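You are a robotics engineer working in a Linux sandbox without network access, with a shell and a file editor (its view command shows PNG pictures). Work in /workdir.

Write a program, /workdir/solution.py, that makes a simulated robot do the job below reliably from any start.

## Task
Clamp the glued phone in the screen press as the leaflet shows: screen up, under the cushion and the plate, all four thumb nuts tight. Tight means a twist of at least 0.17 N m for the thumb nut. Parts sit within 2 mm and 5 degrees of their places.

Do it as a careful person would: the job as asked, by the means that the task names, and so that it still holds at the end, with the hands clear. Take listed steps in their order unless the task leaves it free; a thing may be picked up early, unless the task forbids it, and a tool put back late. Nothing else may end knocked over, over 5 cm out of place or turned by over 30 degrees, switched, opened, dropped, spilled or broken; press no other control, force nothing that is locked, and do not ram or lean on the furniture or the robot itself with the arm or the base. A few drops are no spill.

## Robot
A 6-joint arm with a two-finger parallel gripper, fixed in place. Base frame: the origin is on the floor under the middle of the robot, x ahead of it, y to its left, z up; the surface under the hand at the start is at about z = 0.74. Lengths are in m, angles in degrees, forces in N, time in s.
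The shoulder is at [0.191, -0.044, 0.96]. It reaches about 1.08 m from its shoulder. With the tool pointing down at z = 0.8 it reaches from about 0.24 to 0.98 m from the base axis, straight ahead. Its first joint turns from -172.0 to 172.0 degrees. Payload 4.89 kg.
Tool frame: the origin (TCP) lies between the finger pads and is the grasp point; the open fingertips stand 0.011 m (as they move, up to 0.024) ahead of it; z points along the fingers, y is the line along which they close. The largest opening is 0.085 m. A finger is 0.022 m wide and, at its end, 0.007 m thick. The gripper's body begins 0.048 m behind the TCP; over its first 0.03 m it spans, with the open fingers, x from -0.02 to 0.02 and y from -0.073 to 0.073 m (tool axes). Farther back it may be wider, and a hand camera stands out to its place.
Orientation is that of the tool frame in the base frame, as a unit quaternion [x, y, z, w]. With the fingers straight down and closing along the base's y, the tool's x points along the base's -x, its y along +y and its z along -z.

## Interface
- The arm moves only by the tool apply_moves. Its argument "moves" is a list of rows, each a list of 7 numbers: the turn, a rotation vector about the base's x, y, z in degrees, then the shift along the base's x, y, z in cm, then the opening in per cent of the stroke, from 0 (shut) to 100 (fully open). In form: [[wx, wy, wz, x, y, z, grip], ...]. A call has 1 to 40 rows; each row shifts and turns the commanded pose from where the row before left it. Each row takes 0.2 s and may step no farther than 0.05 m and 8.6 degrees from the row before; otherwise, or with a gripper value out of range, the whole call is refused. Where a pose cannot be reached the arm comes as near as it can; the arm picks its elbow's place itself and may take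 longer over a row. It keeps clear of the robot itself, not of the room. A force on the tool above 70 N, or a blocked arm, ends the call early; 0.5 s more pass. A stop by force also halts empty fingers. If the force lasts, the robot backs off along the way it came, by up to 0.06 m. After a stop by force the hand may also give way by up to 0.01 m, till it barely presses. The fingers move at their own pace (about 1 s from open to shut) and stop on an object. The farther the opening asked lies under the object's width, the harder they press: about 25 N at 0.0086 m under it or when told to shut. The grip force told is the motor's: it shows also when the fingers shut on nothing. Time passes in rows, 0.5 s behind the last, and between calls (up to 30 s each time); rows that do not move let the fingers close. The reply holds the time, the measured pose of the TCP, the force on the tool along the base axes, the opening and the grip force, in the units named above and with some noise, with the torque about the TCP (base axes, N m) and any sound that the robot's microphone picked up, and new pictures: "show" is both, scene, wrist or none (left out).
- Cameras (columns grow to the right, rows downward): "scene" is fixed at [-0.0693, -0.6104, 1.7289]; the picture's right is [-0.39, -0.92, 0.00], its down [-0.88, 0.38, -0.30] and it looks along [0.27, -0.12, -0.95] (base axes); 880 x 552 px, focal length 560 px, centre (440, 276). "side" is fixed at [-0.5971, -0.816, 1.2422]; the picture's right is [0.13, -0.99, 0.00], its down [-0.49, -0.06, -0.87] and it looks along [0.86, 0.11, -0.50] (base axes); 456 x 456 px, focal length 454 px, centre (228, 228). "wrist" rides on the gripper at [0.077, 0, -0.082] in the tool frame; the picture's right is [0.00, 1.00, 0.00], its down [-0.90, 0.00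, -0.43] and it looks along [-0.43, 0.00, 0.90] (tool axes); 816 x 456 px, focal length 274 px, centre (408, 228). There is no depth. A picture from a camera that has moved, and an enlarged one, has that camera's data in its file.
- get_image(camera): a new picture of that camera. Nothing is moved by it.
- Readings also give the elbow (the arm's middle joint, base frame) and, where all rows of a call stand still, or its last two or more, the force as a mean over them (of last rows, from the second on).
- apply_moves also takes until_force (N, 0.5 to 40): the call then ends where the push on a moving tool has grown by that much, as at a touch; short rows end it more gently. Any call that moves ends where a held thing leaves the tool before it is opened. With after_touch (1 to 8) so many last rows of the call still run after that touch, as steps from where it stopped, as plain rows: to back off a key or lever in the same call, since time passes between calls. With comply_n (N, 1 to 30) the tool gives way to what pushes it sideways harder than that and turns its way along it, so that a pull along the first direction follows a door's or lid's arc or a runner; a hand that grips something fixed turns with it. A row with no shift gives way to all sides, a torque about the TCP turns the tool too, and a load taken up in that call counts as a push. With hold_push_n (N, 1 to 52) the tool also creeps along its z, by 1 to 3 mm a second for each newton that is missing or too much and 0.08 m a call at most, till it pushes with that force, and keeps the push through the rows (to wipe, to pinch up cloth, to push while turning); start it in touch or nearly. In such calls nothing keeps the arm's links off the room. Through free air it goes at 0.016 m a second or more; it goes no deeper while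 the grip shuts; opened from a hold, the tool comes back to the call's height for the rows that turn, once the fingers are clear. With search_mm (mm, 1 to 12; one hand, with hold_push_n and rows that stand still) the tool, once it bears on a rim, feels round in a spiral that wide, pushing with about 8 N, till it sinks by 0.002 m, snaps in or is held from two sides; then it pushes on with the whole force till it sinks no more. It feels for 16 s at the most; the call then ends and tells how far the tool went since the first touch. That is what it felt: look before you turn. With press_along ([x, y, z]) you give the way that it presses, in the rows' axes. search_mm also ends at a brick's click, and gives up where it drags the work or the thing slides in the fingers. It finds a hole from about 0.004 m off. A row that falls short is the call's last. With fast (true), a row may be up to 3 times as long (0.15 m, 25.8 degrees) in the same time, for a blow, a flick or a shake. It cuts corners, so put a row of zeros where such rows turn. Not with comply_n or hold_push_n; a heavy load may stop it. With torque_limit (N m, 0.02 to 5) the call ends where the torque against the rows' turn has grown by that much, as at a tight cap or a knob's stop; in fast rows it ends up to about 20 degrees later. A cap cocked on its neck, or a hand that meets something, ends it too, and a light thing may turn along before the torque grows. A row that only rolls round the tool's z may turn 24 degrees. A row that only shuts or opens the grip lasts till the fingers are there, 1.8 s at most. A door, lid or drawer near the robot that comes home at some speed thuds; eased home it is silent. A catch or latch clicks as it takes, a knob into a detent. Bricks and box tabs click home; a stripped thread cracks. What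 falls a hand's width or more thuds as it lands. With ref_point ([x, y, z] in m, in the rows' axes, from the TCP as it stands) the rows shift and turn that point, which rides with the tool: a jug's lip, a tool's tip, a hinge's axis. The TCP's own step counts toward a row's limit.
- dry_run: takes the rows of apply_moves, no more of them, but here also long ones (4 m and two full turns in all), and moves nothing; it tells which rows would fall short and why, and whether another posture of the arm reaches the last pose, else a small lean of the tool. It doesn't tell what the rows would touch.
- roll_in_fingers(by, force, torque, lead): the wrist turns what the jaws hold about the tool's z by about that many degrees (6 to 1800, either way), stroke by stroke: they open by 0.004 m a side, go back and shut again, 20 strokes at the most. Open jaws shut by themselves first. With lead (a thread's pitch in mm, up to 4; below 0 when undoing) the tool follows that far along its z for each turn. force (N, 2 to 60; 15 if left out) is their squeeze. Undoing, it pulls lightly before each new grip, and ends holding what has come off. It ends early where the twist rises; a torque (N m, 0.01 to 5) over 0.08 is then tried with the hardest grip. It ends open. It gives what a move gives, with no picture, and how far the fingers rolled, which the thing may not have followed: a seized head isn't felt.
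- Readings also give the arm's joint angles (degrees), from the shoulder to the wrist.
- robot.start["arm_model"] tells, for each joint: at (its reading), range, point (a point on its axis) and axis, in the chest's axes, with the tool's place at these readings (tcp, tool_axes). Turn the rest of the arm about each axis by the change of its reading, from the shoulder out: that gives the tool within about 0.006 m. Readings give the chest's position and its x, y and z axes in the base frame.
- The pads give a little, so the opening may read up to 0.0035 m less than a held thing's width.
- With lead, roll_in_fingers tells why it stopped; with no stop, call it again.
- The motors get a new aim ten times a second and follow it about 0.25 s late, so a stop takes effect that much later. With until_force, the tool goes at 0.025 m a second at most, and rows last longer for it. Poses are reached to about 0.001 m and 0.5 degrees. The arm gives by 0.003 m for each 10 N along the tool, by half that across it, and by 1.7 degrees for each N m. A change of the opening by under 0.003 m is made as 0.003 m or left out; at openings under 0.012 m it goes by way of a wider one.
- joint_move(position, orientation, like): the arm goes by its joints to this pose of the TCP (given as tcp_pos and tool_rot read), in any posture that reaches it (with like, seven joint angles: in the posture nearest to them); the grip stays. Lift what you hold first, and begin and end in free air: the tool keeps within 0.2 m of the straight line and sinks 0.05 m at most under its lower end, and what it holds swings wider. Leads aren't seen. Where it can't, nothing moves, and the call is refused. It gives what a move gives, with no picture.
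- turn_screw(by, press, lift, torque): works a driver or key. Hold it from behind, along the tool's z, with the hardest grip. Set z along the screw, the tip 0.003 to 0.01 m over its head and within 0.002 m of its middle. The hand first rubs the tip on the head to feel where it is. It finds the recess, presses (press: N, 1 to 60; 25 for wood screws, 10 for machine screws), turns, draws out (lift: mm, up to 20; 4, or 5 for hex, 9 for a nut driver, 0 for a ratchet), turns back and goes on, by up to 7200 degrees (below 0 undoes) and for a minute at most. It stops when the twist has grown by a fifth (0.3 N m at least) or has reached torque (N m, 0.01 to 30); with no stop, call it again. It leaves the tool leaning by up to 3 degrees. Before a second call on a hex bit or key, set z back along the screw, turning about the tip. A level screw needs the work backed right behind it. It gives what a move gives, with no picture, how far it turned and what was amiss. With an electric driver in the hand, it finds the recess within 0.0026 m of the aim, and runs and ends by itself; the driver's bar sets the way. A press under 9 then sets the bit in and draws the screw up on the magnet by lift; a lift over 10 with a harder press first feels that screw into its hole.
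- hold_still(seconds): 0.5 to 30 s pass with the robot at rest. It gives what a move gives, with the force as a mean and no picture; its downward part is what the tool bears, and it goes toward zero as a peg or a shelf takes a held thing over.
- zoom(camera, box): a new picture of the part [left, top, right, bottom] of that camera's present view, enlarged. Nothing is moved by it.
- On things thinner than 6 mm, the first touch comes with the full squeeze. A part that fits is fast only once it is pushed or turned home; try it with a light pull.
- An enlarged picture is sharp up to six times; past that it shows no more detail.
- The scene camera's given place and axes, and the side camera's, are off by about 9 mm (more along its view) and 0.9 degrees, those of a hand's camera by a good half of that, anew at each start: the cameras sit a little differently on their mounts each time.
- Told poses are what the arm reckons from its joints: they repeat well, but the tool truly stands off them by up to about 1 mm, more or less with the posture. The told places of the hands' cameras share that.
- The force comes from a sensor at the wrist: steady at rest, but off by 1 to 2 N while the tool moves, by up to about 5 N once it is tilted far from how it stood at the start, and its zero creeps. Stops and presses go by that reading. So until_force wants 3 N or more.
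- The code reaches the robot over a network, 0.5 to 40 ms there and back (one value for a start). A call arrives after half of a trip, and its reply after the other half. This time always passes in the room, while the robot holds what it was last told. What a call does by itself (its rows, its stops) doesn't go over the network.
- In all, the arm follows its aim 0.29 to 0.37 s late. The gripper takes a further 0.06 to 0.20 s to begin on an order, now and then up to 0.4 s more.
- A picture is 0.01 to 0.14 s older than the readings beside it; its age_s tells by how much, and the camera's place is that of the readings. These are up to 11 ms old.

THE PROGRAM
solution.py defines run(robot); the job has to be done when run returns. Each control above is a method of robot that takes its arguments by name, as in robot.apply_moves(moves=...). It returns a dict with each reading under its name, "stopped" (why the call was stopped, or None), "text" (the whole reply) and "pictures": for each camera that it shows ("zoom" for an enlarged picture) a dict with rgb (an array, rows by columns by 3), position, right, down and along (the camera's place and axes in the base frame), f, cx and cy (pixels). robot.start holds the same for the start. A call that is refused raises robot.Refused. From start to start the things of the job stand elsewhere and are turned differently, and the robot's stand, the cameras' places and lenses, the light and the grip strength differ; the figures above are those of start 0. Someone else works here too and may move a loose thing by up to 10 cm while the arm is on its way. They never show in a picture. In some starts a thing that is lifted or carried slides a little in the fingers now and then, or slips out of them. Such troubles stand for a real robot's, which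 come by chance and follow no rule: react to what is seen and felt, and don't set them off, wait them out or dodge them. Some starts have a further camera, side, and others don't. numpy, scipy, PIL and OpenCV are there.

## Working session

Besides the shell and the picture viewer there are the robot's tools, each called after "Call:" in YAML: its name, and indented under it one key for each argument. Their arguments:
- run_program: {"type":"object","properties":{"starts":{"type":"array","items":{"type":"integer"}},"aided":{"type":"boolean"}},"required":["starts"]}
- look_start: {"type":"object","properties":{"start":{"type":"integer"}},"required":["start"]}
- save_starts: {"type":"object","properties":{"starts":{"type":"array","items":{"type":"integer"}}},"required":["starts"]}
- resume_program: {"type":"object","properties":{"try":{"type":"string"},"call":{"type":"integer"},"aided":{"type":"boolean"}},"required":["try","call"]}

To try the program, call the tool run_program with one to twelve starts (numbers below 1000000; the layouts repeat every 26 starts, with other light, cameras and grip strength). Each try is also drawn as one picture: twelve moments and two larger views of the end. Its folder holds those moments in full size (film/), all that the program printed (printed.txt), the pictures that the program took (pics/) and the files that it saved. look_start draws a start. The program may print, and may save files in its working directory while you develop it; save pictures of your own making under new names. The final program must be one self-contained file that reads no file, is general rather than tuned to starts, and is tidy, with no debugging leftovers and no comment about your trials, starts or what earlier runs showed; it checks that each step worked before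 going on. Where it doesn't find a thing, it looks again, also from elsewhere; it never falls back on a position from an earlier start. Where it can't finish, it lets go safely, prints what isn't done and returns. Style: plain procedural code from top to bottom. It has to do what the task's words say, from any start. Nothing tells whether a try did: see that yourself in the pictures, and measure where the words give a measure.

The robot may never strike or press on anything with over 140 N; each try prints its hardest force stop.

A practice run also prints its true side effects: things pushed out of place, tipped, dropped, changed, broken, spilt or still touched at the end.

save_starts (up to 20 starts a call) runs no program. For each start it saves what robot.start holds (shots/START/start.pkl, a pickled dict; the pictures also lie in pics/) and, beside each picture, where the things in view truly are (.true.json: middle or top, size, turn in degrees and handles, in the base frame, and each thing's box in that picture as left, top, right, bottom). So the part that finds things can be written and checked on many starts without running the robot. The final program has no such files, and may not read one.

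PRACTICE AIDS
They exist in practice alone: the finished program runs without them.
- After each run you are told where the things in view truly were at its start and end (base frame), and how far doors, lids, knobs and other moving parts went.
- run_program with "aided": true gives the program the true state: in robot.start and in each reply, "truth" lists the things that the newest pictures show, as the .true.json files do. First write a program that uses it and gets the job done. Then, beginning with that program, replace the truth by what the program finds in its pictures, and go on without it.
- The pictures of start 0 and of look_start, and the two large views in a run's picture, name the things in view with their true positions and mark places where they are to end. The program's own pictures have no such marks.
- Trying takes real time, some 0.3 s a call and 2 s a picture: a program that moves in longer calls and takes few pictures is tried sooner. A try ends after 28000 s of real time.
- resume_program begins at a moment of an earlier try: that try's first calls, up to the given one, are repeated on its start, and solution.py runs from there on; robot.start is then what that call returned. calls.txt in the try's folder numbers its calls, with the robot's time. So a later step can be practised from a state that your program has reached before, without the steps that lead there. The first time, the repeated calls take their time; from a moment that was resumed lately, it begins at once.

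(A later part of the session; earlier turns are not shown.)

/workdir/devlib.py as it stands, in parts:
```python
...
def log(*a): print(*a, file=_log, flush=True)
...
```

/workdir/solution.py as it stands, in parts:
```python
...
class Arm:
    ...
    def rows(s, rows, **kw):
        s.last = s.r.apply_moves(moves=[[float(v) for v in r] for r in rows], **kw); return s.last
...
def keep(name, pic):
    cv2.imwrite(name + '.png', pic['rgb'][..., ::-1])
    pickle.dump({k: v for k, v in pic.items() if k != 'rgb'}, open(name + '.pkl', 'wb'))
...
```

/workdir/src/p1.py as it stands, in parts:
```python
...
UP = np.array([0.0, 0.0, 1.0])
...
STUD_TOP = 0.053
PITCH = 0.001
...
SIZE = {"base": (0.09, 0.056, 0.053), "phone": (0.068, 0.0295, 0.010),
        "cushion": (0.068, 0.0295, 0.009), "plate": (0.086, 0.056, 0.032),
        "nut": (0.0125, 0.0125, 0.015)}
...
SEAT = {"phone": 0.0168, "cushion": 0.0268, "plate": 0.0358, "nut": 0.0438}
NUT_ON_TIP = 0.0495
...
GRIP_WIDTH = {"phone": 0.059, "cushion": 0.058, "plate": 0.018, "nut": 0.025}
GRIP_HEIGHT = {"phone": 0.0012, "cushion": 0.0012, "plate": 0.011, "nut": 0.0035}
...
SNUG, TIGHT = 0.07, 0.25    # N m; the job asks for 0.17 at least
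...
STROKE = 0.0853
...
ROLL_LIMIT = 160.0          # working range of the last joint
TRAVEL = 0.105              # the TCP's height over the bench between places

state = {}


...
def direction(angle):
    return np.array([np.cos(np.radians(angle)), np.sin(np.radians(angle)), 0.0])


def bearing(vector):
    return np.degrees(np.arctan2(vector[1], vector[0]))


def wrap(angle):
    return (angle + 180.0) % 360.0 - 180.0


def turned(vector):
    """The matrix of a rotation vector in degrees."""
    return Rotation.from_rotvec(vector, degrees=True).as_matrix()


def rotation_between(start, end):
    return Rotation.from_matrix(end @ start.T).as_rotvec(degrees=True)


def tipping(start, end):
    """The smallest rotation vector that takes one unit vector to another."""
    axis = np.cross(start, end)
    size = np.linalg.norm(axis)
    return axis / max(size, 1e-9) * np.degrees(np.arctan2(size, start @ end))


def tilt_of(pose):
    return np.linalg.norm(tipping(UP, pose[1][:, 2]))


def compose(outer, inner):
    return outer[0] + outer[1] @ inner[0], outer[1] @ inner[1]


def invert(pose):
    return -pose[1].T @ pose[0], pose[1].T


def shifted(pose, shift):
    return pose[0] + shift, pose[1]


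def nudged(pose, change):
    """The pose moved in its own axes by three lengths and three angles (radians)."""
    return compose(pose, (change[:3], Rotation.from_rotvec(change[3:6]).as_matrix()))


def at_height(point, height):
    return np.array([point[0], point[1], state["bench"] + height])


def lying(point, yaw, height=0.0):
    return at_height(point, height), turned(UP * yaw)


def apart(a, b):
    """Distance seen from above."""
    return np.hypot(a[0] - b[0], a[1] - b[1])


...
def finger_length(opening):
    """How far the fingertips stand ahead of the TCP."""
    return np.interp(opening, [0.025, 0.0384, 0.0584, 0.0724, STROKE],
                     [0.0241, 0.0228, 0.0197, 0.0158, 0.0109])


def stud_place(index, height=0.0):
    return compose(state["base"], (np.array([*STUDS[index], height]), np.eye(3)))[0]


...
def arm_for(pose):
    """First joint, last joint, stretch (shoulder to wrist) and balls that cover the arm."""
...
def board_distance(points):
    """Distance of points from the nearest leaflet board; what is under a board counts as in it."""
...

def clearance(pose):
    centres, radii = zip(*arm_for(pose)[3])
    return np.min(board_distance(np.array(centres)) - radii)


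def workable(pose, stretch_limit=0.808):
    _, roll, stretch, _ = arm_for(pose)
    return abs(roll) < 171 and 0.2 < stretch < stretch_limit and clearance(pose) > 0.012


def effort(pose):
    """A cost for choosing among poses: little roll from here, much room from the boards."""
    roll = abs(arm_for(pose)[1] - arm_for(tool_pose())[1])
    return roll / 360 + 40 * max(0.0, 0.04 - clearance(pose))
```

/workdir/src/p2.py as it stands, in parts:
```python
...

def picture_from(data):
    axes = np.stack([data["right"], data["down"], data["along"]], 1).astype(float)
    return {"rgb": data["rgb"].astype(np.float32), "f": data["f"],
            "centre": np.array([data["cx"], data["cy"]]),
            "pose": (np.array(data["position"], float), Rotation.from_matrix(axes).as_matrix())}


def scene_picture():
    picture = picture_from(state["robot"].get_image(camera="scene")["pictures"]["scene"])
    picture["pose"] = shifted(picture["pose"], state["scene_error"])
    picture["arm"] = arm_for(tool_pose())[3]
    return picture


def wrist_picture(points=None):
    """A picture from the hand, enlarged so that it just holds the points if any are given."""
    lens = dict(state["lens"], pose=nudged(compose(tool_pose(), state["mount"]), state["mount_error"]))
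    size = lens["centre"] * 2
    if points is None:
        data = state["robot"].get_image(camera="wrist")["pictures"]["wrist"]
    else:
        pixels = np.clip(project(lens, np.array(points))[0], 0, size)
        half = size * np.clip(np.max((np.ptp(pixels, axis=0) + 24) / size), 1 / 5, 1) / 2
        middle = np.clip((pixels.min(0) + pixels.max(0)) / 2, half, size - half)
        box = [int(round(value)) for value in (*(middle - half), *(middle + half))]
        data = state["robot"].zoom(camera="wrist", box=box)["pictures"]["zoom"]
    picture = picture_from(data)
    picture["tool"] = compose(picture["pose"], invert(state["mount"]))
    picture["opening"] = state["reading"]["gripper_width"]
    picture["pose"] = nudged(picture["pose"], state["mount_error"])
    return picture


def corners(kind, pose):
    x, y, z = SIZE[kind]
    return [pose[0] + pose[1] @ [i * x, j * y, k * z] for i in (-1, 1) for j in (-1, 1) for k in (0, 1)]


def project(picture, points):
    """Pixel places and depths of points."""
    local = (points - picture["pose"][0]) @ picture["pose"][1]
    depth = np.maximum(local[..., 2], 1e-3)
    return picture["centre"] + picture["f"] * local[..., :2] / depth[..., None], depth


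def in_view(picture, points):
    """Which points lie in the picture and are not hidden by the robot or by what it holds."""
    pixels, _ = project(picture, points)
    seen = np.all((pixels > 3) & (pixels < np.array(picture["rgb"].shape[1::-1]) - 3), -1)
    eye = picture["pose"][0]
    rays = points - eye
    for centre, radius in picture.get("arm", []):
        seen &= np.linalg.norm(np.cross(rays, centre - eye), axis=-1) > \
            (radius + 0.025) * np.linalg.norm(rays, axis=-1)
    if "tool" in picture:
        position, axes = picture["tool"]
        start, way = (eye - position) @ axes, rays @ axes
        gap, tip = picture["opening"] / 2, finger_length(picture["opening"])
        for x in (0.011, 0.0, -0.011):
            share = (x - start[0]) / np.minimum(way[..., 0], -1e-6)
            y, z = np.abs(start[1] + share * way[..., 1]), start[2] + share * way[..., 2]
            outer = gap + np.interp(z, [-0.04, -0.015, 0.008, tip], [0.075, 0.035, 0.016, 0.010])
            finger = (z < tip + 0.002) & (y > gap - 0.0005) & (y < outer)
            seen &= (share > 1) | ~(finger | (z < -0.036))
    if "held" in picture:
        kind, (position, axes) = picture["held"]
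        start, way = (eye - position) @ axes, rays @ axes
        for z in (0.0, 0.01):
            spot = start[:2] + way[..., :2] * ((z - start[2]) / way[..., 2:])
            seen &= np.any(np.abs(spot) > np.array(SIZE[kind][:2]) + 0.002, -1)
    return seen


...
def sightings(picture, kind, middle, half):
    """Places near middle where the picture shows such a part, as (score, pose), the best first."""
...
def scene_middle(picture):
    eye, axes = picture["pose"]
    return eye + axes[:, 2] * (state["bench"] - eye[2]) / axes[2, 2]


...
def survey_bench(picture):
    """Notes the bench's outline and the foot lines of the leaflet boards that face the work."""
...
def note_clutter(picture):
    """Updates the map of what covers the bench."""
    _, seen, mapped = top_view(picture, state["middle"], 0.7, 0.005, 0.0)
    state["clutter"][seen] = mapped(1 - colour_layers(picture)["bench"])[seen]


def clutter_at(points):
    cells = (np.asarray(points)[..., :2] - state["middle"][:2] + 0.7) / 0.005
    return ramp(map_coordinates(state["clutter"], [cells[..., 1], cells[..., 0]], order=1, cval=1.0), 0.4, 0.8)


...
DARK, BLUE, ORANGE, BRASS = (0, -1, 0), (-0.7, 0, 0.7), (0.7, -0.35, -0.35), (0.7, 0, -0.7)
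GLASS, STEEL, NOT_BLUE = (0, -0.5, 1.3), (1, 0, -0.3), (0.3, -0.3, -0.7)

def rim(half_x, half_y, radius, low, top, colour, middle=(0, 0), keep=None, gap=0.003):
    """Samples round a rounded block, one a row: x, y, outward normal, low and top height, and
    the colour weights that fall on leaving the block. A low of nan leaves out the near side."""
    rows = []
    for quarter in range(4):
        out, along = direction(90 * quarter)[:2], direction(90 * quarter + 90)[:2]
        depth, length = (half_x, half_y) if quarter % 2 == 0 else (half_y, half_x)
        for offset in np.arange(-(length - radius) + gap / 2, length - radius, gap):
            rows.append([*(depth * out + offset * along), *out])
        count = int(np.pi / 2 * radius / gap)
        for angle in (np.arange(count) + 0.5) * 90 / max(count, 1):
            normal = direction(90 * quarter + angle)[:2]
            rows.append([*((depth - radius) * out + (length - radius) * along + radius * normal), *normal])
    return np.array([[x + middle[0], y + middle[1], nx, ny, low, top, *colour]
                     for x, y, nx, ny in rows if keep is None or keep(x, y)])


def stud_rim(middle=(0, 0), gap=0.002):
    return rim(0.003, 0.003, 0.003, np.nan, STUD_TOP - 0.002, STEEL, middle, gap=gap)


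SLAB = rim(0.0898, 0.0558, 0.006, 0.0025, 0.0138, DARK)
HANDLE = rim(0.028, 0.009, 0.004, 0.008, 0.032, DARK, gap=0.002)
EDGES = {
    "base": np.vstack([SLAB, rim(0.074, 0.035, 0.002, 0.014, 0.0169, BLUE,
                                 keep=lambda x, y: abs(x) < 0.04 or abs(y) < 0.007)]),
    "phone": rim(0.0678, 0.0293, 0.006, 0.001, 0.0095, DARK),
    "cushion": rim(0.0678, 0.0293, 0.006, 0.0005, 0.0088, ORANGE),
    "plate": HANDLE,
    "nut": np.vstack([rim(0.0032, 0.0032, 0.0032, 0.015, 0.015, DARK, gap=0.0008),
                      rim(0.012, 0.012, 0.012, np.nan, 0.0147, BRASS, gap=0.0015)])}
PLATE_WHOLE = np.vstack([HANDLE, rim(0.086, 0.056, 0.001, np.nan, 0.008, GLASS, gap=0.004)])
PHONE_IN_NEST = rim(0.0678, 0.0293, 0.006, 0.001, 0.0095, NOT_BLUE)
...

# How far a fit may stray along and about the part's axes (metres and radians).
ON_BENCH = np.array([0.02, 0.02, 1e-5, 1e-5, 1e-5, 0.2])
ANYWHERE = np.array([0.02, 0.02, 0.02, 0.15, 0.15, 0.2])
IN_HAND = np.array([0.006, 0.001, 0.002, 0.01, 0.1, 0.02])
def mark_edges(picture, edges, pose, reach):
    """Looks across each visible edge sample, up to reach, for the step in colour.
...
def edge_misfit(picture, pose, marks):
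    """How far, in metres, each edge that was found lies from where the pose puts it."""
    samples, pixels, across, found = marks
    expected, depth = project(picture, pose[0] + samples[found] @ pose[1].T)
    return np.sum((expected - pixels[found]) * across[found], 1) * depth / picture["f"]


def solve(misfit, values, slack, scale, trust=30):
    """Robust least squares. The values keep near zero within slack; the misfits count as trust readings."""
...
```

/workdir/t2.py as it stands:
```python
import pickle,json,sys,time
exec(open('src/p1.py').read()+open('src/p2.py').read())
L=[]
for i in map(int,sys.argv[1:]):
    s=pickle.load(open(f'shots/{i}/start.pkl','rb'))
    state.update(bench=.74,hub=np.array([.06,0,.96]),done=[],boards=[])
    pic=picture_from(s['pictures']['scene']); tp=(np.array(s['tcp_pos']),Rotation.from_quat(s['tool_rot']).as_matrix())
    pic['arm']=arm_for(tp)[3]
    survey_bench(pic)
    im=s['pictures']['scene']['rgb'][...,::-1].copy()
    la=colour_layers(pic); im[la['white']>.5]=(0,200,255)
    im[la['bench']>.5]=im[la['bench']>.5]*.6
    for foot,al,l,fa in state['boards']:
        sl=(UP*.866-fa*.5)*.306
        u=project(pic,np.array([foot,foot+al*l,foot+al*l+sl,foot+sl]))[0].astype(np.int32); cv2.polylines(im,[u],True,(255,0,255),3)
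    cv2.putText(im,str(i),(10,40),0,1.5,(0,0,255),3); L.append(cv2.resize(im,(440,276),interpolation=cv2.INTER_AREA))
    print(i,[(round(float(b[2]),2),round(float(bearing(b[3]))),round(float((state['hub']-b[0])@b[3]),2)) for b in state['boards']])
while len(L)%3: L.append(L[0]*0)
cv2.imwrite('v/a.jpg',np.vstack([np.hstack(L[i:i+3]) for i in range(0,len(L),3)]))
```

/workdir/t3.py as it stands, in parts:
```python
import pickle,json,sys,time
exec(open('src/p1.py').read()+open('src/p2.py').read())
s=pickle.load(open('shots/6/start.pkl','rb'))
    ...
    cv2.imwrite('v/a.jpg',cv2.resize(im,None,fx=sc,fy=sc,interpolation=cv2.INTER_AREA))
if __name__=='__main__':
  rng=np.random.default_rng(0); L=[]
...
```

```bash
cd /workdir && sed -i 's/^SLAB = .*/SLAB = rim(0.0896, 0.0557, 0.006, 0.002, 0.0138, DARK)/; s/rim(0.074, 0.035, 0.002, 0.014, 0.0169, BLUE,/rim(0.0738, 0.035, 0.002, 0.014, 0.017, BLUE,/' src/p2.py; python3 - <<'E'
import re
for l in open('runs/007_start6/log.txt'):
    l=l.strip()
    l=re.sub(r'\| (gripper_force|mean force)[^|]*','',l); l=l.replace('contact_force','F').replace('gripper_width','w').replace('time_s','t').replace('tcp_pos','p')
    if l.startswith(('roll','touch','search','[')): print(l[:300])
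E
sed -n '1,16p' runs/007_start6/log.txt | cut -c1-200
```

```text
touch t: 102.7 | p: [0.3526, -0.4593, 0.8169] | F: [0.1, -0.5, 0.6] | torque: [0.08, -0.03, 0.01] | w: 0.0244 | stopped in row 10: the force on the tool changed by as much as was asked; the commanded pose now lies on the row's line, as far along as the tool got
search t: 108.4 | p: [0.3522, -0.4582, 0.8164] | F: [-0.4, 2.2, 0.4] | torque: [0.02, -0.04, 0.01] | w: 0.0244 | the tool went since the first touch: [-0.0003, 0.0012, -0.0005] | stopped in row 4: it sank and bears again, or is held from two sides; the commanded pose is now the measured one
[('base', [0.435, -0.475, 0.767], -43.0, 0), ('cushion', [0.435, -0.475, 0.771], 138.0, 0), ('plate', [0.436, -0.475, 0.792], -43.0, 0), ('nut', [0.352, -0.459, 0.797], 71.0, 0)]
[('base', [0.435, -0.475, 0.767], -43.0, 0), ('cushion', [0.435, -0.475, 0.771], 138.0, 0), ('plate', [0.436, -0.475, 0.792], -43.0, 0), ('nut', [0.352, -0.459, 0.793], -86.0, 0)]
touch t: 177.9 | p: [0.5178, -0.491, 0.8176] | F: [0.2, -0.1, 0.5] | torque: [0.05, 0.04, 0.02] | w: 0.0244 | stopped in row 10: the force on the tool changed by as much as was asked; the commanded pose now lies on the row's line, as far along as the tool got
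search t: 184.2 | p: [0.5176, -0.491, 0.8172] | F: [0.8, -0.2, 1.3] | torque: [0.04, -0.01, 0.02] | w: 0.0244 | the tool went since the first touch: [-0.0003, 0.0, -0.0004] | stopped in row 4: it sank and bears again, or is held from two sides; the commanded pose is now the measured one
[('base', [0.435, -0.475, 0.767], -43.0, 0), ('cushion', [0.435, -0.475, 0.771], 138.0, 0), ('plate', [0.436, -0.475, 0.792], -43.0, 0), ('nut', [0.518, -0.492, 0.797], -90.0, 0), ('nut', [0.352, -0.459, 0.793], -86.0, 0)]
[('base', [0.435, -0.475, 0.767], -43.0, 0), ('cushion', [0.435, -0.475, 0.771], 138.0, 0), ('plate', [0.436, -0.475, 0.792], -43.0, 0), ('nut', [0.518, -0.492, 0.793], 108.0, 0), ('nut', [0.352, -0.459, 0.793], -86.0, 0)]
touch t: 253.7 | p: [0.412, -0.394, 0.8204] | F: [-0.3, -1.1, 0.7] | torque: [0.07, -0.06, -0.01] | w: 0.024 | stopped in row 6: the force on the tool changed by as much as was asked; the commanded pose now lies on the row's line, as far along as the tool got
search t: 259.0 | p: [0.4118, -0.394, 0.82] | F: [0.7, -0.7, -0.3] | torque: [-0.01, -0.01, 0.01] | w: 0.024 | the tool went since the first touch: [-0.0002, 0.0, -0.0004] | stopped in row 4: it sank and bears again, or is held from two sides; the commanded pose is now the measured one
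[('base', [0.435, -0.475, 0.767], -43.0, 0), ('cushion', [0.435, -0.475, 0.771], 138.0, 0), ('plate', [0.436, -0.475, 0.792], -43.0, 0), ('nut', [0.518, -0.491, 0.793], 108.0, 0), ('nut', [0.352, -0.459, 0.793], -86.0, 0), ('nut', [0.412, -0.394, 0.797], -8.0, 0)]
[('base', [0.435, -0.475, 0.767], -43.0, 0), ('cushion', [0.435, -0.475, 0.771], 138.0, 0), ('plate', [0.436, -0.475, 0.792], -43.0, 0), ('nut', [0.518, -0.491, 0.793], 108.0, 0), ('nut', [0.352, -0.459, 0.793], -86.0, 0), ('nut', [0.412, -0.394, 0.793], -168.0, 0)]
touch t: 329.7 | p: [0.4583, -0.5567, 0.8177] | F: [-0.3, -0.5, 0.6] | torque: [0.04, 0.0, 0.01] | w: 0.0244 | stopped in row 9: the force on the tool changed by as much as was asked; the commanded pose now lies on the row's line, as far along as the tool got
search t: 335.3 | p: [0.4582, -0.5566, 0.8174] | F: [0.4, -1.3, 0.7] | torque: [0.07, -0.01, 0.01] | w: 0.024 | the tool went since the first touch: [-0.0001, 0.0001, -0.0003] | stopped in row 4: it sank and bears again, or is held from two sides; the commanded pose is now the measured one
[('base', [0.435, -0.475, 0.767], -43.0, 0), ('cushion', [0.435, -0.475, 0.771], 138.0, 0), ('plate', [0.436, -0.475, 0.792], -43.0, 0), ('nut', [0.518, -0.491, 0.793], 108.0, 0), ('nut', [0.352, -0.459, 0.793], -86.0, 0), ('nut', [0.412, -0.394, 0.793], -168.0, 0), ('nut', [0.458, -0.556, 0.797], -
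[('base', [0.435, -0.475, 0.767], -43.0, 0), ('cushion', [0.435, -0.475, 0.771], 138.0, 0), ('plate', [0.436, -0.475, 0.792], -43.0, 0), ('nut', [0.518, -0.491, 0.793], 108.0, 0), ('nut', [0.352, -0.459, 0.793], -86.0, 0), ('nut', [0.412, -0.394, 0.793], -168.0, 0), ('nut', [0.458, -0.556, 0.793], 9
roll 0.05 t: 416.6 | p: [0.3527, -0.458, 0.8108] | F: [0.0, -0.6, 0.6] | torque: [0.08, -0.01, 0.0] | w: 0.0364 | fingers rolled: 330.0 | strokes: 3 60.4
roll 0.05 t: 444.7 | p: [0.5174, -0.4917, 0.8123] | F: [0.2, -0.1, 0.1] | torque: [0.03, 0.04, 0.0] | w: 0.0372 | fingers rolled: 330.0 | strokes: 3 59.7
roll 0.05 t: 473.0 | p: [0.4116, -0.3943, 0.8107] | F: [0.0, -0.3, 0.4] | torque: [0.04, 0.02, 0.0] | w: 0.0372 | fingers rolled: 330.0 | strokes: 3 60.3
roll 0.05 t: 500.4 | p: [0.4581, -0.5563, 0.811] | F: [-0.3, -0.7, 0.3] | torque: [0.09, -0.03, 0.0] | w: 0.0372 | fingers rolled: 330.0 | strokes: 3 59.7
[('base', [0.435, -0.475, 0.767], -43.0, 0), ('cushion', [0.435, -0.475, 0.771], 138.0, 0), ('plate', [0.436, -0.475, 0.792], -43.0, 0), ('nut', [0.518, -0.491, 0.792], 138.0, 0), ('nut', [0.352, -0.459, 0.792], -56.0, 0), ('nut', [0.412, -0.394, 0.792], -138.0, 0), ('nut', [0.458, -0.556, 0.792], 1
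roll 0.12 t: 534.1 | p: [0.3522, -0.458, 0.8122] | F: [0.5, -1.0, 0.2] | torque: [0.15, 0.08, 0.0] | w: 0.0372 | fingers rolled: 259.0 | strokes: 4 | stopped: the twist at the wrist rose to the torque asked for 6.7
roll 0.12 t: 560.2 | p: [0.518, -0.4913, 0.8115] | F: [0.0, -0.8, 0.6] | torque: [0.12, 0.02, 0.0] | w: 0.0376 | fingers rolled: 177.0 | strokes: 3 | stopped: the twist at the wrist rose to the torque asked for 57.7
roll 0.12 t: 585.0 | p: [0.4117, -0.3935, 0.8117] | F: [0.0, -0.5, 0.3] | torque: [0.09, 0.0, -0.01] | w: 0.0372 | fingers rolled: 185.0 | strokes: 3 | stopped: the twist at the wrist rose to the torque asked for 77.6
roll 0.12 t: 618.5 | p: [0.4584, -0.5563, 0.8118] | F: [0.5, -0.5, 0.5] | torque: [0.07, 0.08, 0.0] | w: 0.0372 | fingers rolled: 241.0 | strokes: 4 | stopped: the twist at the wrist rose to the torque asked for -13.0
[('base', [0.435, -0.475, 0.767], -43.0, 0), ('cushion', [0.435, -0.475, 0.771], 138.0, 0), ('plate', [0.436, -0.475, 0.792], -43.0, 0), ('nut', [0.518, -0.491, 0.791], -69.0, 0), ('nut', [0.352, -0.459, 0.791], 27.0, 0), ('nut', [0.412, -0.394, 0.791], -6.0, 0), ('nut', [0.458, -0.556, 0.791], -128
roll 0.25 t: 637.7 | p: [0.3519, -0.4583, 0.8122] | F: [0.1, -0.3, 0.8] | torque: [0.05, 0.03, 0.01] | w: 0.0376 | fingers rolled: 1.0 | strokes: 2 | stopped: the twist at the wrist rose to the torque asked for -81.1
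roll 0.25 t: 657.5 | p: [0.5179, -0.4909, 0.8128] | F: [0.1, -0.5, 0.9] | torque: [0.08, 0.03, 0.01] | w: 0.0376 | fingers rolled: 18.0 | strokes: 2 | stopped: the twist at the wrist rose to the torque asked for -55.9
roll 0.25 t: 678.1 | p: [0.4117, -0.3939, 0.8124] | F: [0.0, -0.4, 0.3] | torque: [0.06, 0.01, 0.01] | w: 0.0376 | fingers rolled: 30.0 | strokes: 2 | stopped: the twist at the wrist rose to the torque asked for -111.8
roll 0.25 t: 697.9 | p: [0.4598, -0.5561, 0.8134] | F: [0.3, -0.4, 0.5] | torque: [0.05, 0.06, -0.01] | w: 0.0376 | fingers rolled: 20.0 | strokes: 2 | stopped: the twist at the wrist rose to the torque asked for -60.7
[('base', [0.435, -0.475, 0.767], -43.0, 0), ('cushion', [0.435, -0.475, 0.771], 138.0, 0), ('plate', [0.436, -0.475, 0.792], -43.0, 0), ('nut', [0.518, -0.491, 0.791], -107.0, 0), ('nut', [0.352, -0.459, 0.791], 27.0, 0), ('nut', [0.412, -0.394, 0.791], -25.0, 0), ('nut', [0.458, -0.556, 0.791], -1
roll 0.25 t: 716.5 | p: [0.3517, -0.4583, 0.8119] | F: [0.1, -0.8, 0.7] | torque: [0.11, 0.03, 0.01] | w: 0.0376 | fingers rolled: 1.0 | strokes: 2 | stopped: the twist at the wrist rose to the torque asked for -82.0
roll 0.25 t: 735.4 | p: [0.5184, -0.4909, 0.8131] | F: [0.4, -0.2, 0.5] | torque: [0.03, 0.06, 0.01] | w: 0.0376 | fingers rolled: 1.0 | strokes: 2 | stopped: the twist at the wrist rose to the torque asked for -80.1
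roll 0.25 t: 754.0 | p: [0.4119, -0.3936, 0.8124] | F: [0.5, -0.4, 0.8] | torque: [0.05, 0.07, 0.0] | w: 0.0376 | fingers rolled: 8.0 | strokes: 2 | stopped: the twist at the wrist rose to the torque asked for -80.3
roll 0.25 t: 772.1 | p: [0.4584, -0.5558, 0.8131] | F: [0.2, -0.5, 0.6] | torque: [0.08, 0.05, 0.0] | w: 0.0376 | fingers rolled: 0.0 | strokes: 2 | stopped: the twist at the wrist rose to the torque asked for -86.5
[('base', [0.435, -0.475, 0.767], -43.0, 0), ('cushion', [0.435, -0.475, 0.771], 138.0, 0), ('plate', [0.436, -0.475, 0.792], -43.0, 0), ('nut', [0.518, -0.491, 0.791], -112.0, 0), ('nut', [0.352, -0.459, 0.791], 27.0, 0), ('nut', [0.412, -0.394, 0.791], -26.0, 0), ('nut', [0.458, -0.556, 0.791], -1
touch time_s: 102.7 | tcp_pos: [0.3526, -0.4593, 0.8169] | contact_force: [0.1, -0.5, 0.6] | torque: [0.08, -0.03, 0.01] | gripper_width: 0.0244 | gripper_force: 30.0 | stopped in row 10: the force on
search time_s: 108.4 | tcp_pos: [0.3522, -0.4582, 0.8164] | contact_force: [-0.4, 2.2, 0.4] | mean force: [0.17, 0.15, 7.48] | torque: [0.02, -0.04, 0.01] | gripper_width: 0.0244 | gripper_force: 29.7
[('base', [0.435, -0.475, 0.767], -43.0, 0), ('cushion', [0.435, -0.475, 0.771], 138.0, 0), ('plate', [0.436, -0.475, 0.792], -43.0, 0), ('nut', [0.352, -0.459, 0.797], 71.0, 0)]
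turn time_s: 111.9 | tcp_pos: [0.3519, -0.4587, 0.8154] | contact_force: [-0.3, 3.7, 0.3] | torque: [-0.02, 0.02, 0.04] | gripper_width: 0.0244 | gripper_force: 29.7 159.7
   grip time_s: 117.8 | tcp_pos: [0.3523, -0.4589, 0.8156] | contact_force: [0.0, -0.2, 0.3] | mean force: [-0.14, -0.4, 0.39] | torque: [0.03, 0.02, -0.01] | gripper_width: 0.0248 | gripper_force: 17
turn time_s: 122.0 | tcp_pos: [0.3522, -0.4587, 0.8143] | contact_force: [-0.8, 0.7, 2.5] | torque: [0.08, -0.02, 0.04] | gripper_width: 0.0248 | gripper_force: 16.4 159.7
   grip time_s: 127.8 | tcp_pos: [0.3522, -0.4598, 0.8137] | contact_force: [-0.2, -3.4, -0.2] | mean force: [-0.53, -1.16, 0.03] | torque: [0.01, 0.01, 0.0] | gripper_width: 0.0248 | gripper_force: 1
turn time_s: 131.2 | tcp_pos: [0.3528, -0.4596, 0.8126] | contact_force: [2.3, -0.1, 0.1] | torque: [0.03, -0.12, 0.02] | gripper_width: 0.0248 | gripper_force: 17.4 159.9
   grip time_s: 137.2 | tcp_pos: [0.3522, -0.459, 0.8125] | contact_force: [0.0, 0.2, 0.0] | mean force: [-0.07, 0.06, -0.12] | torque: [-0.05, 0.01, 0.0] | gripper_width: 0.024 | gripper_force: 14.7
turn time_s: 140.6 | tcp_pos: [0.3526, -0.4589, 0.8115] | contact_force: [-0.9, 0.0, 2.8] | torque: [0.08, -0.03, 0.03] | gripper_width: 0.024 | gripper_force: 14.8 159.5
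   grip time_s: 147.2 | tcp_pos: [0.3524, -0.4587, 0.8105] | contact_force: [-0.1, -0.4, 0.4] | mean force: [-0.25, -0.25, 0.48] | torque: [0.02, 0.0, -0.01] | gripper_width: 0.0248 | gripper_force: 1
turn time_s: 151.0 | tcp_pos: [0.3523, -0.4589, 0.8098] | contact_force: [-0.4, -0.6, 0.4] | torque: [0.03, 0.0, 0.03] | gripper_width: 0.0248 | gripper_force: 14.1 159.8
   grip time_s: 157.4 | tcp_pos: [0.3522, -0.4596, 0.8099] | contact_force: [-0.4, 0.1, -0.3] | mean force: [-0.53, -0.03, -0.2] | torque: [-0.02, -0.04, -0.02] | gripper_width: 0.0248 | gripper_force
[('base', [0.435, -0.475, 0.767], -43.0, 0), ('cushion', [0.435, -0.475, 0.771], 138.0, 0), ('plate', [0.436, -0.475, 0.792], -43.0, 0), ('nut', [0.352, -0.459, 0.793], -86.0, 0)]
touch time_s: 177.9 | tcp_pos: [0.5178, -0.491, 0.8176] | contact_force: [0.2, -0.1, 0.5] | torque: [0.05, 0.04, 0.02] | gripper_width: 0.0244 | gripper_force: 29.8 | stopped in row 10: the force on t
search time_s: 184.2 | tcp_pos: [0.5176, -0.491, 0.8172] | contact_force: [0.8, -0.2, 1.3] | mean force: [-0.62, -0.9, 7.83] | torque: [0.04, -0.01, 0.02] | gripper_width: 0.0244 | gripper_force: 29.9
```

```bash
cd /workdir && python3 - <<'E'
import cv2,numpy as np
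L=[cv2.resize(cv2.imread(f),(490,274),interpolation=cv2.INTER_AREA) for f in ['runs/005_start6/'+n+'.png' for n in ('phone_held','phone_over','phone_in','cush_in','plate_held','plate_in','nut_held','nut_over')]+['runs/007_start6/end.png']]
cv2.imwrite('v/a.jpg',np.vstack([np.hstack(L[i:i+3]) for i in (0,3,6)]))
E
```

```text
(no output)
```

View /workdir/v/a.jpg

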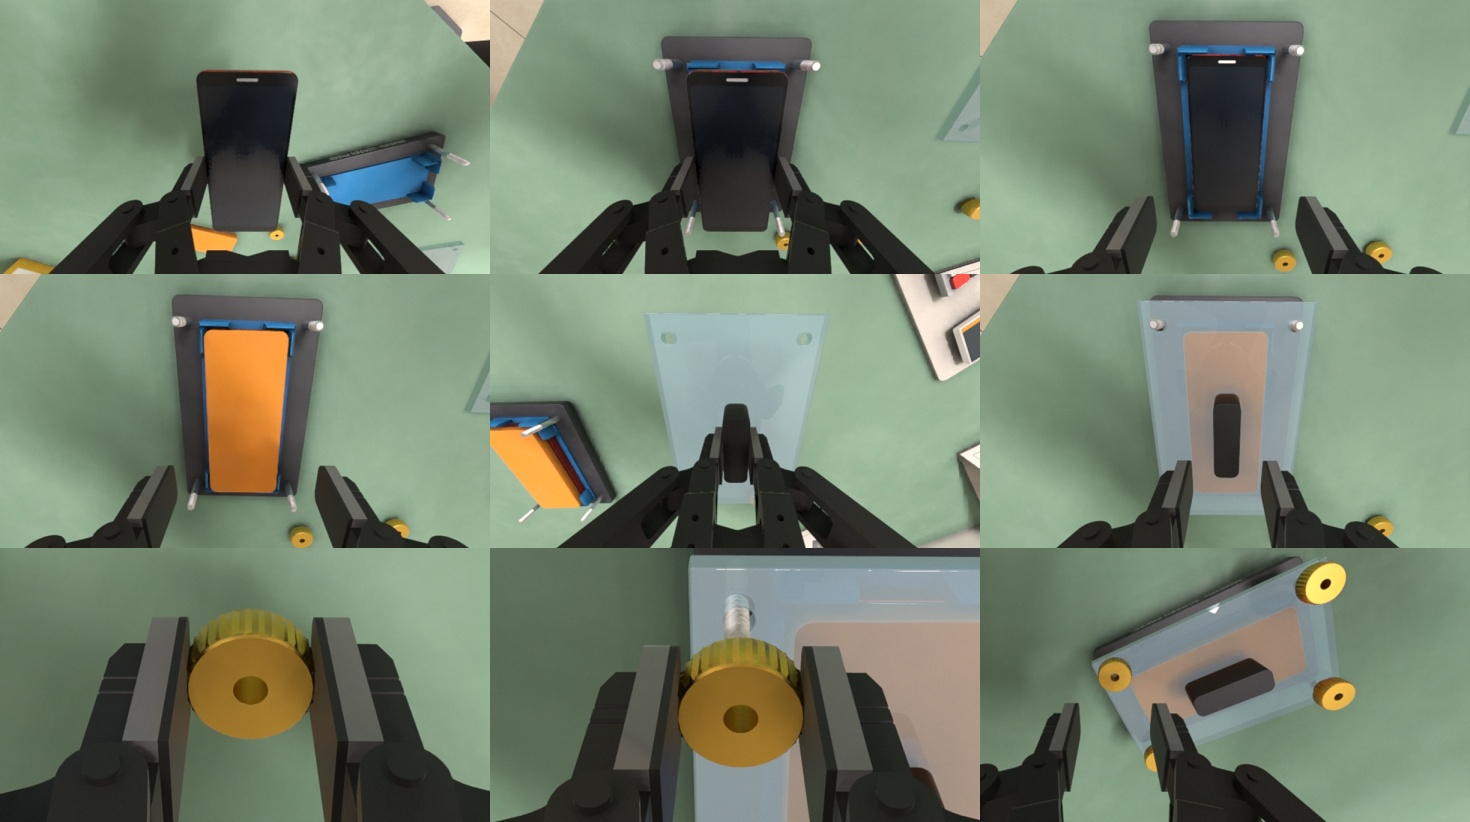

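```bash
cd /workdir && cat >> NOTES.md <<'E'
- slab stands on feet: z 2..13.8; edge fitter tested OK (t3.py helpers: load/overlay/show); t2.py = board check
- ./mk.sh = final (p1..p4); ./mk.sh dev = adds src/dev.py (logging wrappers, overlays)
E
python3 - <<'E'
s=open('src/p1.py').read()
s=s.replace('''state = {}
''','''TUCKED = [-10.0, 0.0, 100.0, 90.0, 90.0]    # joints 2 to 6 with the hand drawn in and high

state = {}


class Mishap(Exception):
    """A step didn't work."""
''').replace('''between places

TUCKED''','''between places
TUCKED''')
a=s.index('def clearance(pose)')
s=s[:a]+'''def clearance(pose):
    balls = arm_for(pose)[3]
    if state["held"]:
        kind, grip = state["held"]
        balls += [(corner, 0.0) for corner in corners(kind, compose(pose, grip))]
    centres, radii = zip(*balls)
    return np.min(board_distance(np.array(centres)) - radii)


def workable(pose):
    _, roll, stretch, _ = arm_for(pose)
    return abs(roll) < 171 and 0.2 < stretch < 0.808 and clearance(pose) > 0.012


def above(pose):
    return at_height(pose[0], TRAVEL), pose[1]


def approachable(pose):
    return workable(above(pose)) and workable(pose)


def with_roll(point, roll):
    """The upright tool pose at a point that has the last joint at this angle."""
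    return point, tool_axes(arm_for((point, tool_axes(0)))[0] + 180 - roll)


def inward(point):
    """The level direction towards the robot and away from the leaflet."""
    way = direction(bearing(state["hub"] - point)) + sum(0.5 * board[3] for board in state["boards"][:1])
    return direction(bearing(way))


def drawn_in(point, roll):
    """The upright pose with this roll that is nearest to the point and workable."""
    for back in np.arange(0, 0.4, 0.01):
        pose = with_roll(point + back * inward(point), roll)
        if workable(pose):
            return pose
    raise Mishap("a place is out of reach")


def effort(pose):
    """A cost for choosing among poses: little roll from here, much room from the boards."""
    roll = abs(arm_for(pose)[1] - joints()[6])
    return roll / 360 + 40 * max(0.0, 0.04 - clearance(pose))


def pose_at(angles):
    """The tool's pose for these joint angles."""
    model, chest = state["robot"].start["arm_model"], state["chest"]
    pose = np.array(model["tcp"]), Rotation.from_matrix(np.array(model["tool_axes"]).T).as_matrix()
    for angle, at, point, axis in reversed(list(zip(angles, model["at"], model["point"], model["axis"]))):
        turn = turned(np.array(axis) * (angle - at))
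        pose = compose((point - turn @ point, turn), pose)
    return compose(chest, pose)


'''
s=s.replace('''def stud_place(index''','''def corners(kind, pose):
    x, y, z = SIZE[kind]
    return [pose[0] + pose[1] @ [i * x, j * y, k * z] for i in (-1, 1) for j in (-1, 1) for k in (0, 1)]


def tool_pose():
    return np.array(state["reading"]["tcp_pos"]), Rotation.from_quat(state["reading"]["tool_rot"]).as_matrix()


def joints():
    return np.array(state["reading"]["joint angles"])


def height_of(pose):
    return pose[0][2] - state["bench"]


def yaw_of(pose):
    return bearing(pose[1][:, 0])


def stud_place(index''')
open('src/p1.py','w').write(s)

s=open('src/p2.py').read()
a=s.index('def picture_from'); b=s.index('def project')
s=s[:a]+'''def picture_from(data):
    axes = np.stack([data["right"], data["down"], data["along"]], 1).astype(float)
    return {"rgb": data["rgb"].astype(np.float32), "size": np.array(data["rgb"].shape[1::-1]),
            "f": data["f"], "centre": np.array([data["cx"], data["cy"]]),
            "pose": (np.array(data["position"], float), Rotation.from_matrix(axes).as_matrix())}


def scene_picture():
    picture = picture_from(state["robot"].get_image(camera="scene")["pictures"]["scene"])
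    picture["pose"] = shifted(picture["pose"], state["scene_error"])
    picture["arm"] = arm_for(tool_pose())[3]
    return picture


def camera_at(tool):
    """The hand camera as it truly stands with the tool at this pose."""
    return dict(state["lens"], tool=tool, opening=state["reading"]["gripper_width"],
                pose=nudged(compose(tool, state["mount"]), state["mount_error"]))


def wrist_picture(points=None):
    """A picture from the hand, enlarged so that it just holds the points if any are given."""
    if points is None:
        data = state["robot"].get_image(camera="wrist")["pictures"]["wrist"]
    else:
        size = state["lens"]["size"]
        pixels = np.clip(project(camera_at(tool_pose()), np.array(points))[0], 0, size)
        half = size * np.clip(np.max((np.ptp(pixels, axis=0) + 30) / size), 1 / 5, 1) / 2
        middle = np.clip((pixels.min(0) + pixels.max(0)) / 2, half, size - half)
        box = [int(round(value)) for value in (*(middle - half), *(middle + half))]
        data = state["robot"].zoom(camera="wrist", box=box)["pictures"]["zoom"]
    picture = picture_from(data)
    camera = camera_at(compose(picture["pose"], invert(state["mount"])))
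    return dict(picture, tool=camera["tool"], opening=camera["opening"], pose=camera["pose"])


'''+s[b:]
s=s.replace('''np.array(picture["rgb"].shape[1::-1]) - 3''','''picture["size"] - 3''')
s=s.replace('''rim(0.0032, 0.0032, 0.0032, 0.015, 0.015, DARK, gap=0.0008)''','''rim(0.0032, 0.0032, 0.0032, 0.015, 0.015, BLUE, gap=0.0008)''')
a=s.index('def stud_rim'); b=s.index('SLAB =')
s=s[:a]+s[b:]
s=s.replace('''    "plate": HANDLE,
''','''    "plate": np.vstack([HANDLE, rim(0.086, 0.056, 0.001, np.nan, 0.008, GLASS, gap=0.004)]),
''')
a=s.index('PLATE_WHOLE'); b=s.index('# How far a fit may stray')
s=s[:a]+'''STUD = rim(0.003, 0.003, 0.003, STUD_TOP - 0.002, STUD_TOP - 0.002, STEEL, gap=0.0008)
# The parts as they show in the press, and the press as it shows with 0 to 3 parts in it.
SEATED = {"phone": rim(0.0678, 0.0293, 0.006, 0.001, 0.0095, NOT_BLUE), "cushion": EDGES["cushion"], "plate": HANDLE}
PRESS = [EDGES["base"], SLAB, SLAB,
         np.vstack([rim(0.0678, 0.0293, 0.006, SEAT["cushion"], SEAT["plate"], ORANGE),
                    rim(0.028, 0.009, 0.004, SEAT["plate"] + 0.008, SEAT["plate"] + 0.032, DARK)])]

'''+s[b:]
s=s.replace('''def rim(half_x, half_y, radius, low, top, colour, middle=(0, 0), keep=None, gap=0.003):''','''def rim(half_x, half_y, radius, low, top, colour, keep=None, gap=0.003):''')
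s=s.replace('''    return np.array([[x + middle[0], y + middle[1], nx, ny, low, top, *colour]
                     for x, y, nx, ny in rows if keep is None or keep(x, y)])''','''    return np.array([[*row, low, top, *colour] for row in rows if keep is None or keep(*row[:2])])''')
open('src/p2.py','w').write(s)
E
cat > src/p3.py <<'E'


# --------------------------------------------------------------------- motion

STILL = [np.zeros(6)] * 2


def send(rows, **options):
    """Runs rows of a turn and a shift. Gives why the arm stopped early, if it did."""
    grip = float(np.clip(100 * state["opening"] / STROKE, 0, 100))
    for first in range(0, len(rows), 40):
        moves = [[*map(float, row[:3]), *map(float, 100 * row[3:]), grip] for row in rows[first:first + 40]]
        state["reading"] = state["robot"].apply_moves(moves=moves, **options)
        if state["held"] and not holds(state["held"][0]):
            kind, state["held"] = state["held"][0], None
            state["seen"][kind].insert(0, lying(tool_pose()[0], yaw_of(tool_pose())))
            raise Mishap(f"the {kind} slipped out of the fingers")
        if state["reading"]["stopped"]:
            break
    return state["reading"]["stopped"]


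def holds(kind):
    return state["reading"]["gripper_width"] > GRIP_WIDTH[kind] - 0.006


def set_opening(opening):
    state["opening"] = opening
    send(STILL[:1])


def rows_through(poses):
    poses = [tool_pose(), *poses]
    return [np.r_[rotation_between(a[1], b[1]), b[0] - a[0]] for a, b in zip(poses, poses[1:])]


def route(end, pace, bulge=np.zeros(3)):
    """Poses from here to the end, a row apart. The heading turns the way that the last joint allows."""
    start = tool_pose()
    leans = [tipping(-UP, pose[1][:, 2]) for pose in (start, end)]
    headings = [bearing(turned(-lean) @ pose[1][:, 0]) for lean, pose in zip(leans, (start, end))]
    swing, roll = arm_for(end)[:2]
    turn = headings[1] - headings[0]
    turn += 360 * round((wrap(swing - joints()[0]) - (roll - joints()[6]) - turn) / 360)
    length = np.linalg.norm(end[0] - start[0]) + np.pi * np.linalg.norm(bulge)
    count = int(max(length / pace, (abs(turn) + np.linalg.norm(leans[1] - leans[0])) / 8)) + 1
    return [(start[0] + share * (end[0] - start[0]) + np.sin(np.pi * share) * bulge,
             turned(leans[0] + share * (leans[1] - leans[0])) @ tool_axes(headings[0] + share * turn))
            for share in np.arange(1, count + 1) / count]


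def go(end, within=0.003):
    """Moves through free air to a pose, round the boards if need be, and comes to rest there."""
    pace = 0.03 if state["held"] else 0.045
    room = min(0.015, clearance(tool_pose()), clearance(end)) - 0.003
    for bulge in (0.0, 0.04, 0.08, 0.13, 0.2):
        poses = route(end, pace, bulge * inward((end[0] + tool_pose()[0]) / 2))
        if min(map(clearance, poses)) > room:
            break
    for _ in range(4):
        stopped = send(rows_through(poses) + STILL)
        if stopped:
            raise Mishap(f"the arm was stopped: {stopped}")
        here = tool_pose()
        miss = max(np.linalg.norm(here[0] - end[0]), 0.001 * np.linalg.norm(rotation_between(here[1], end[1])))
        if miss < within:
            return
        poses = route(end, pace)
    if miss > 0.003:
        raise Mishap("the arm doesn't reach a pose")


def rise():
    if height_of(tool_pose()) < TRAVEL - 0.004:
        send(rows_through(route(above(tool_pose()), 0.015 if state["held"] else 0.03)))


def travel(end, within=0.003):
    rise()
    go(end, within)


def feel_towards(end, step, force=4.0):
    """Moves slowly to a pose. Tells whether the hand met something on the way."""
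    return bool(send(rows_through(route(end, step)), until_force=force))


def swing_to(swing):
    """Draws the hand in, high over the bench, and turns the first joint to this angle."""
    if height_of(tool_pose()) < 0.19:
        travel(drawn_in(at_height(tool_pose()[0], 0.2), np.clip(joints()[6], -ROLL_LIMIT, ROLL_LIMIT)))
    for end in ([joints()[0], *TUCKED, joints()[6]], [swing, *TUCKED, 0.0]):
        start = joints()
        count = int(np.max(np.abs(end - start)[:6]) / 35) + 1
        for angles in np.linspace(start, end, count + 1)[1:]:
            position, axes = pose_at(angles)
            state["reading"] = state["robot"].joint_move(
                position=position.tolist(), orientation=Rotation.from_matrix(axes).as_quat().tolist(),
                like=angles.tolist())


# -------------------------------------------------------------------- looking

def edges_of(kind):
    return PRESS[len(state["done"])] if kind == "base" else EDGES[kind]


def measure(picture, kind, guess, reach):
    """The pose of a part that lies near the guess, level if that fits, or None."""
    pose, share = fit(picture, edges_of(kind), guess, ON_BENCH, reach)
    if share < 0.7:
        free, free_share = fit(picture, edges_of(kind), pose, ANYWHERE, reach)
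        if free_share > share + 0.15:
            pose, share = free, free_share
    return pose if share > 0.5 else None


def spot(picture, kind, near, half=0.14):
    """The pose of the part of this kind that a picture from the hand shows nearest to a place, or None."""
    found = sightings(picture, kind, near, half)
    for _, guess in sorted(found, key=lambda item: 2 * apart(item[1][0], near) - item[0])[:4]:
        pose = measure(picture, kind, guess, 0.004 if kind == "nut" else 0.009)
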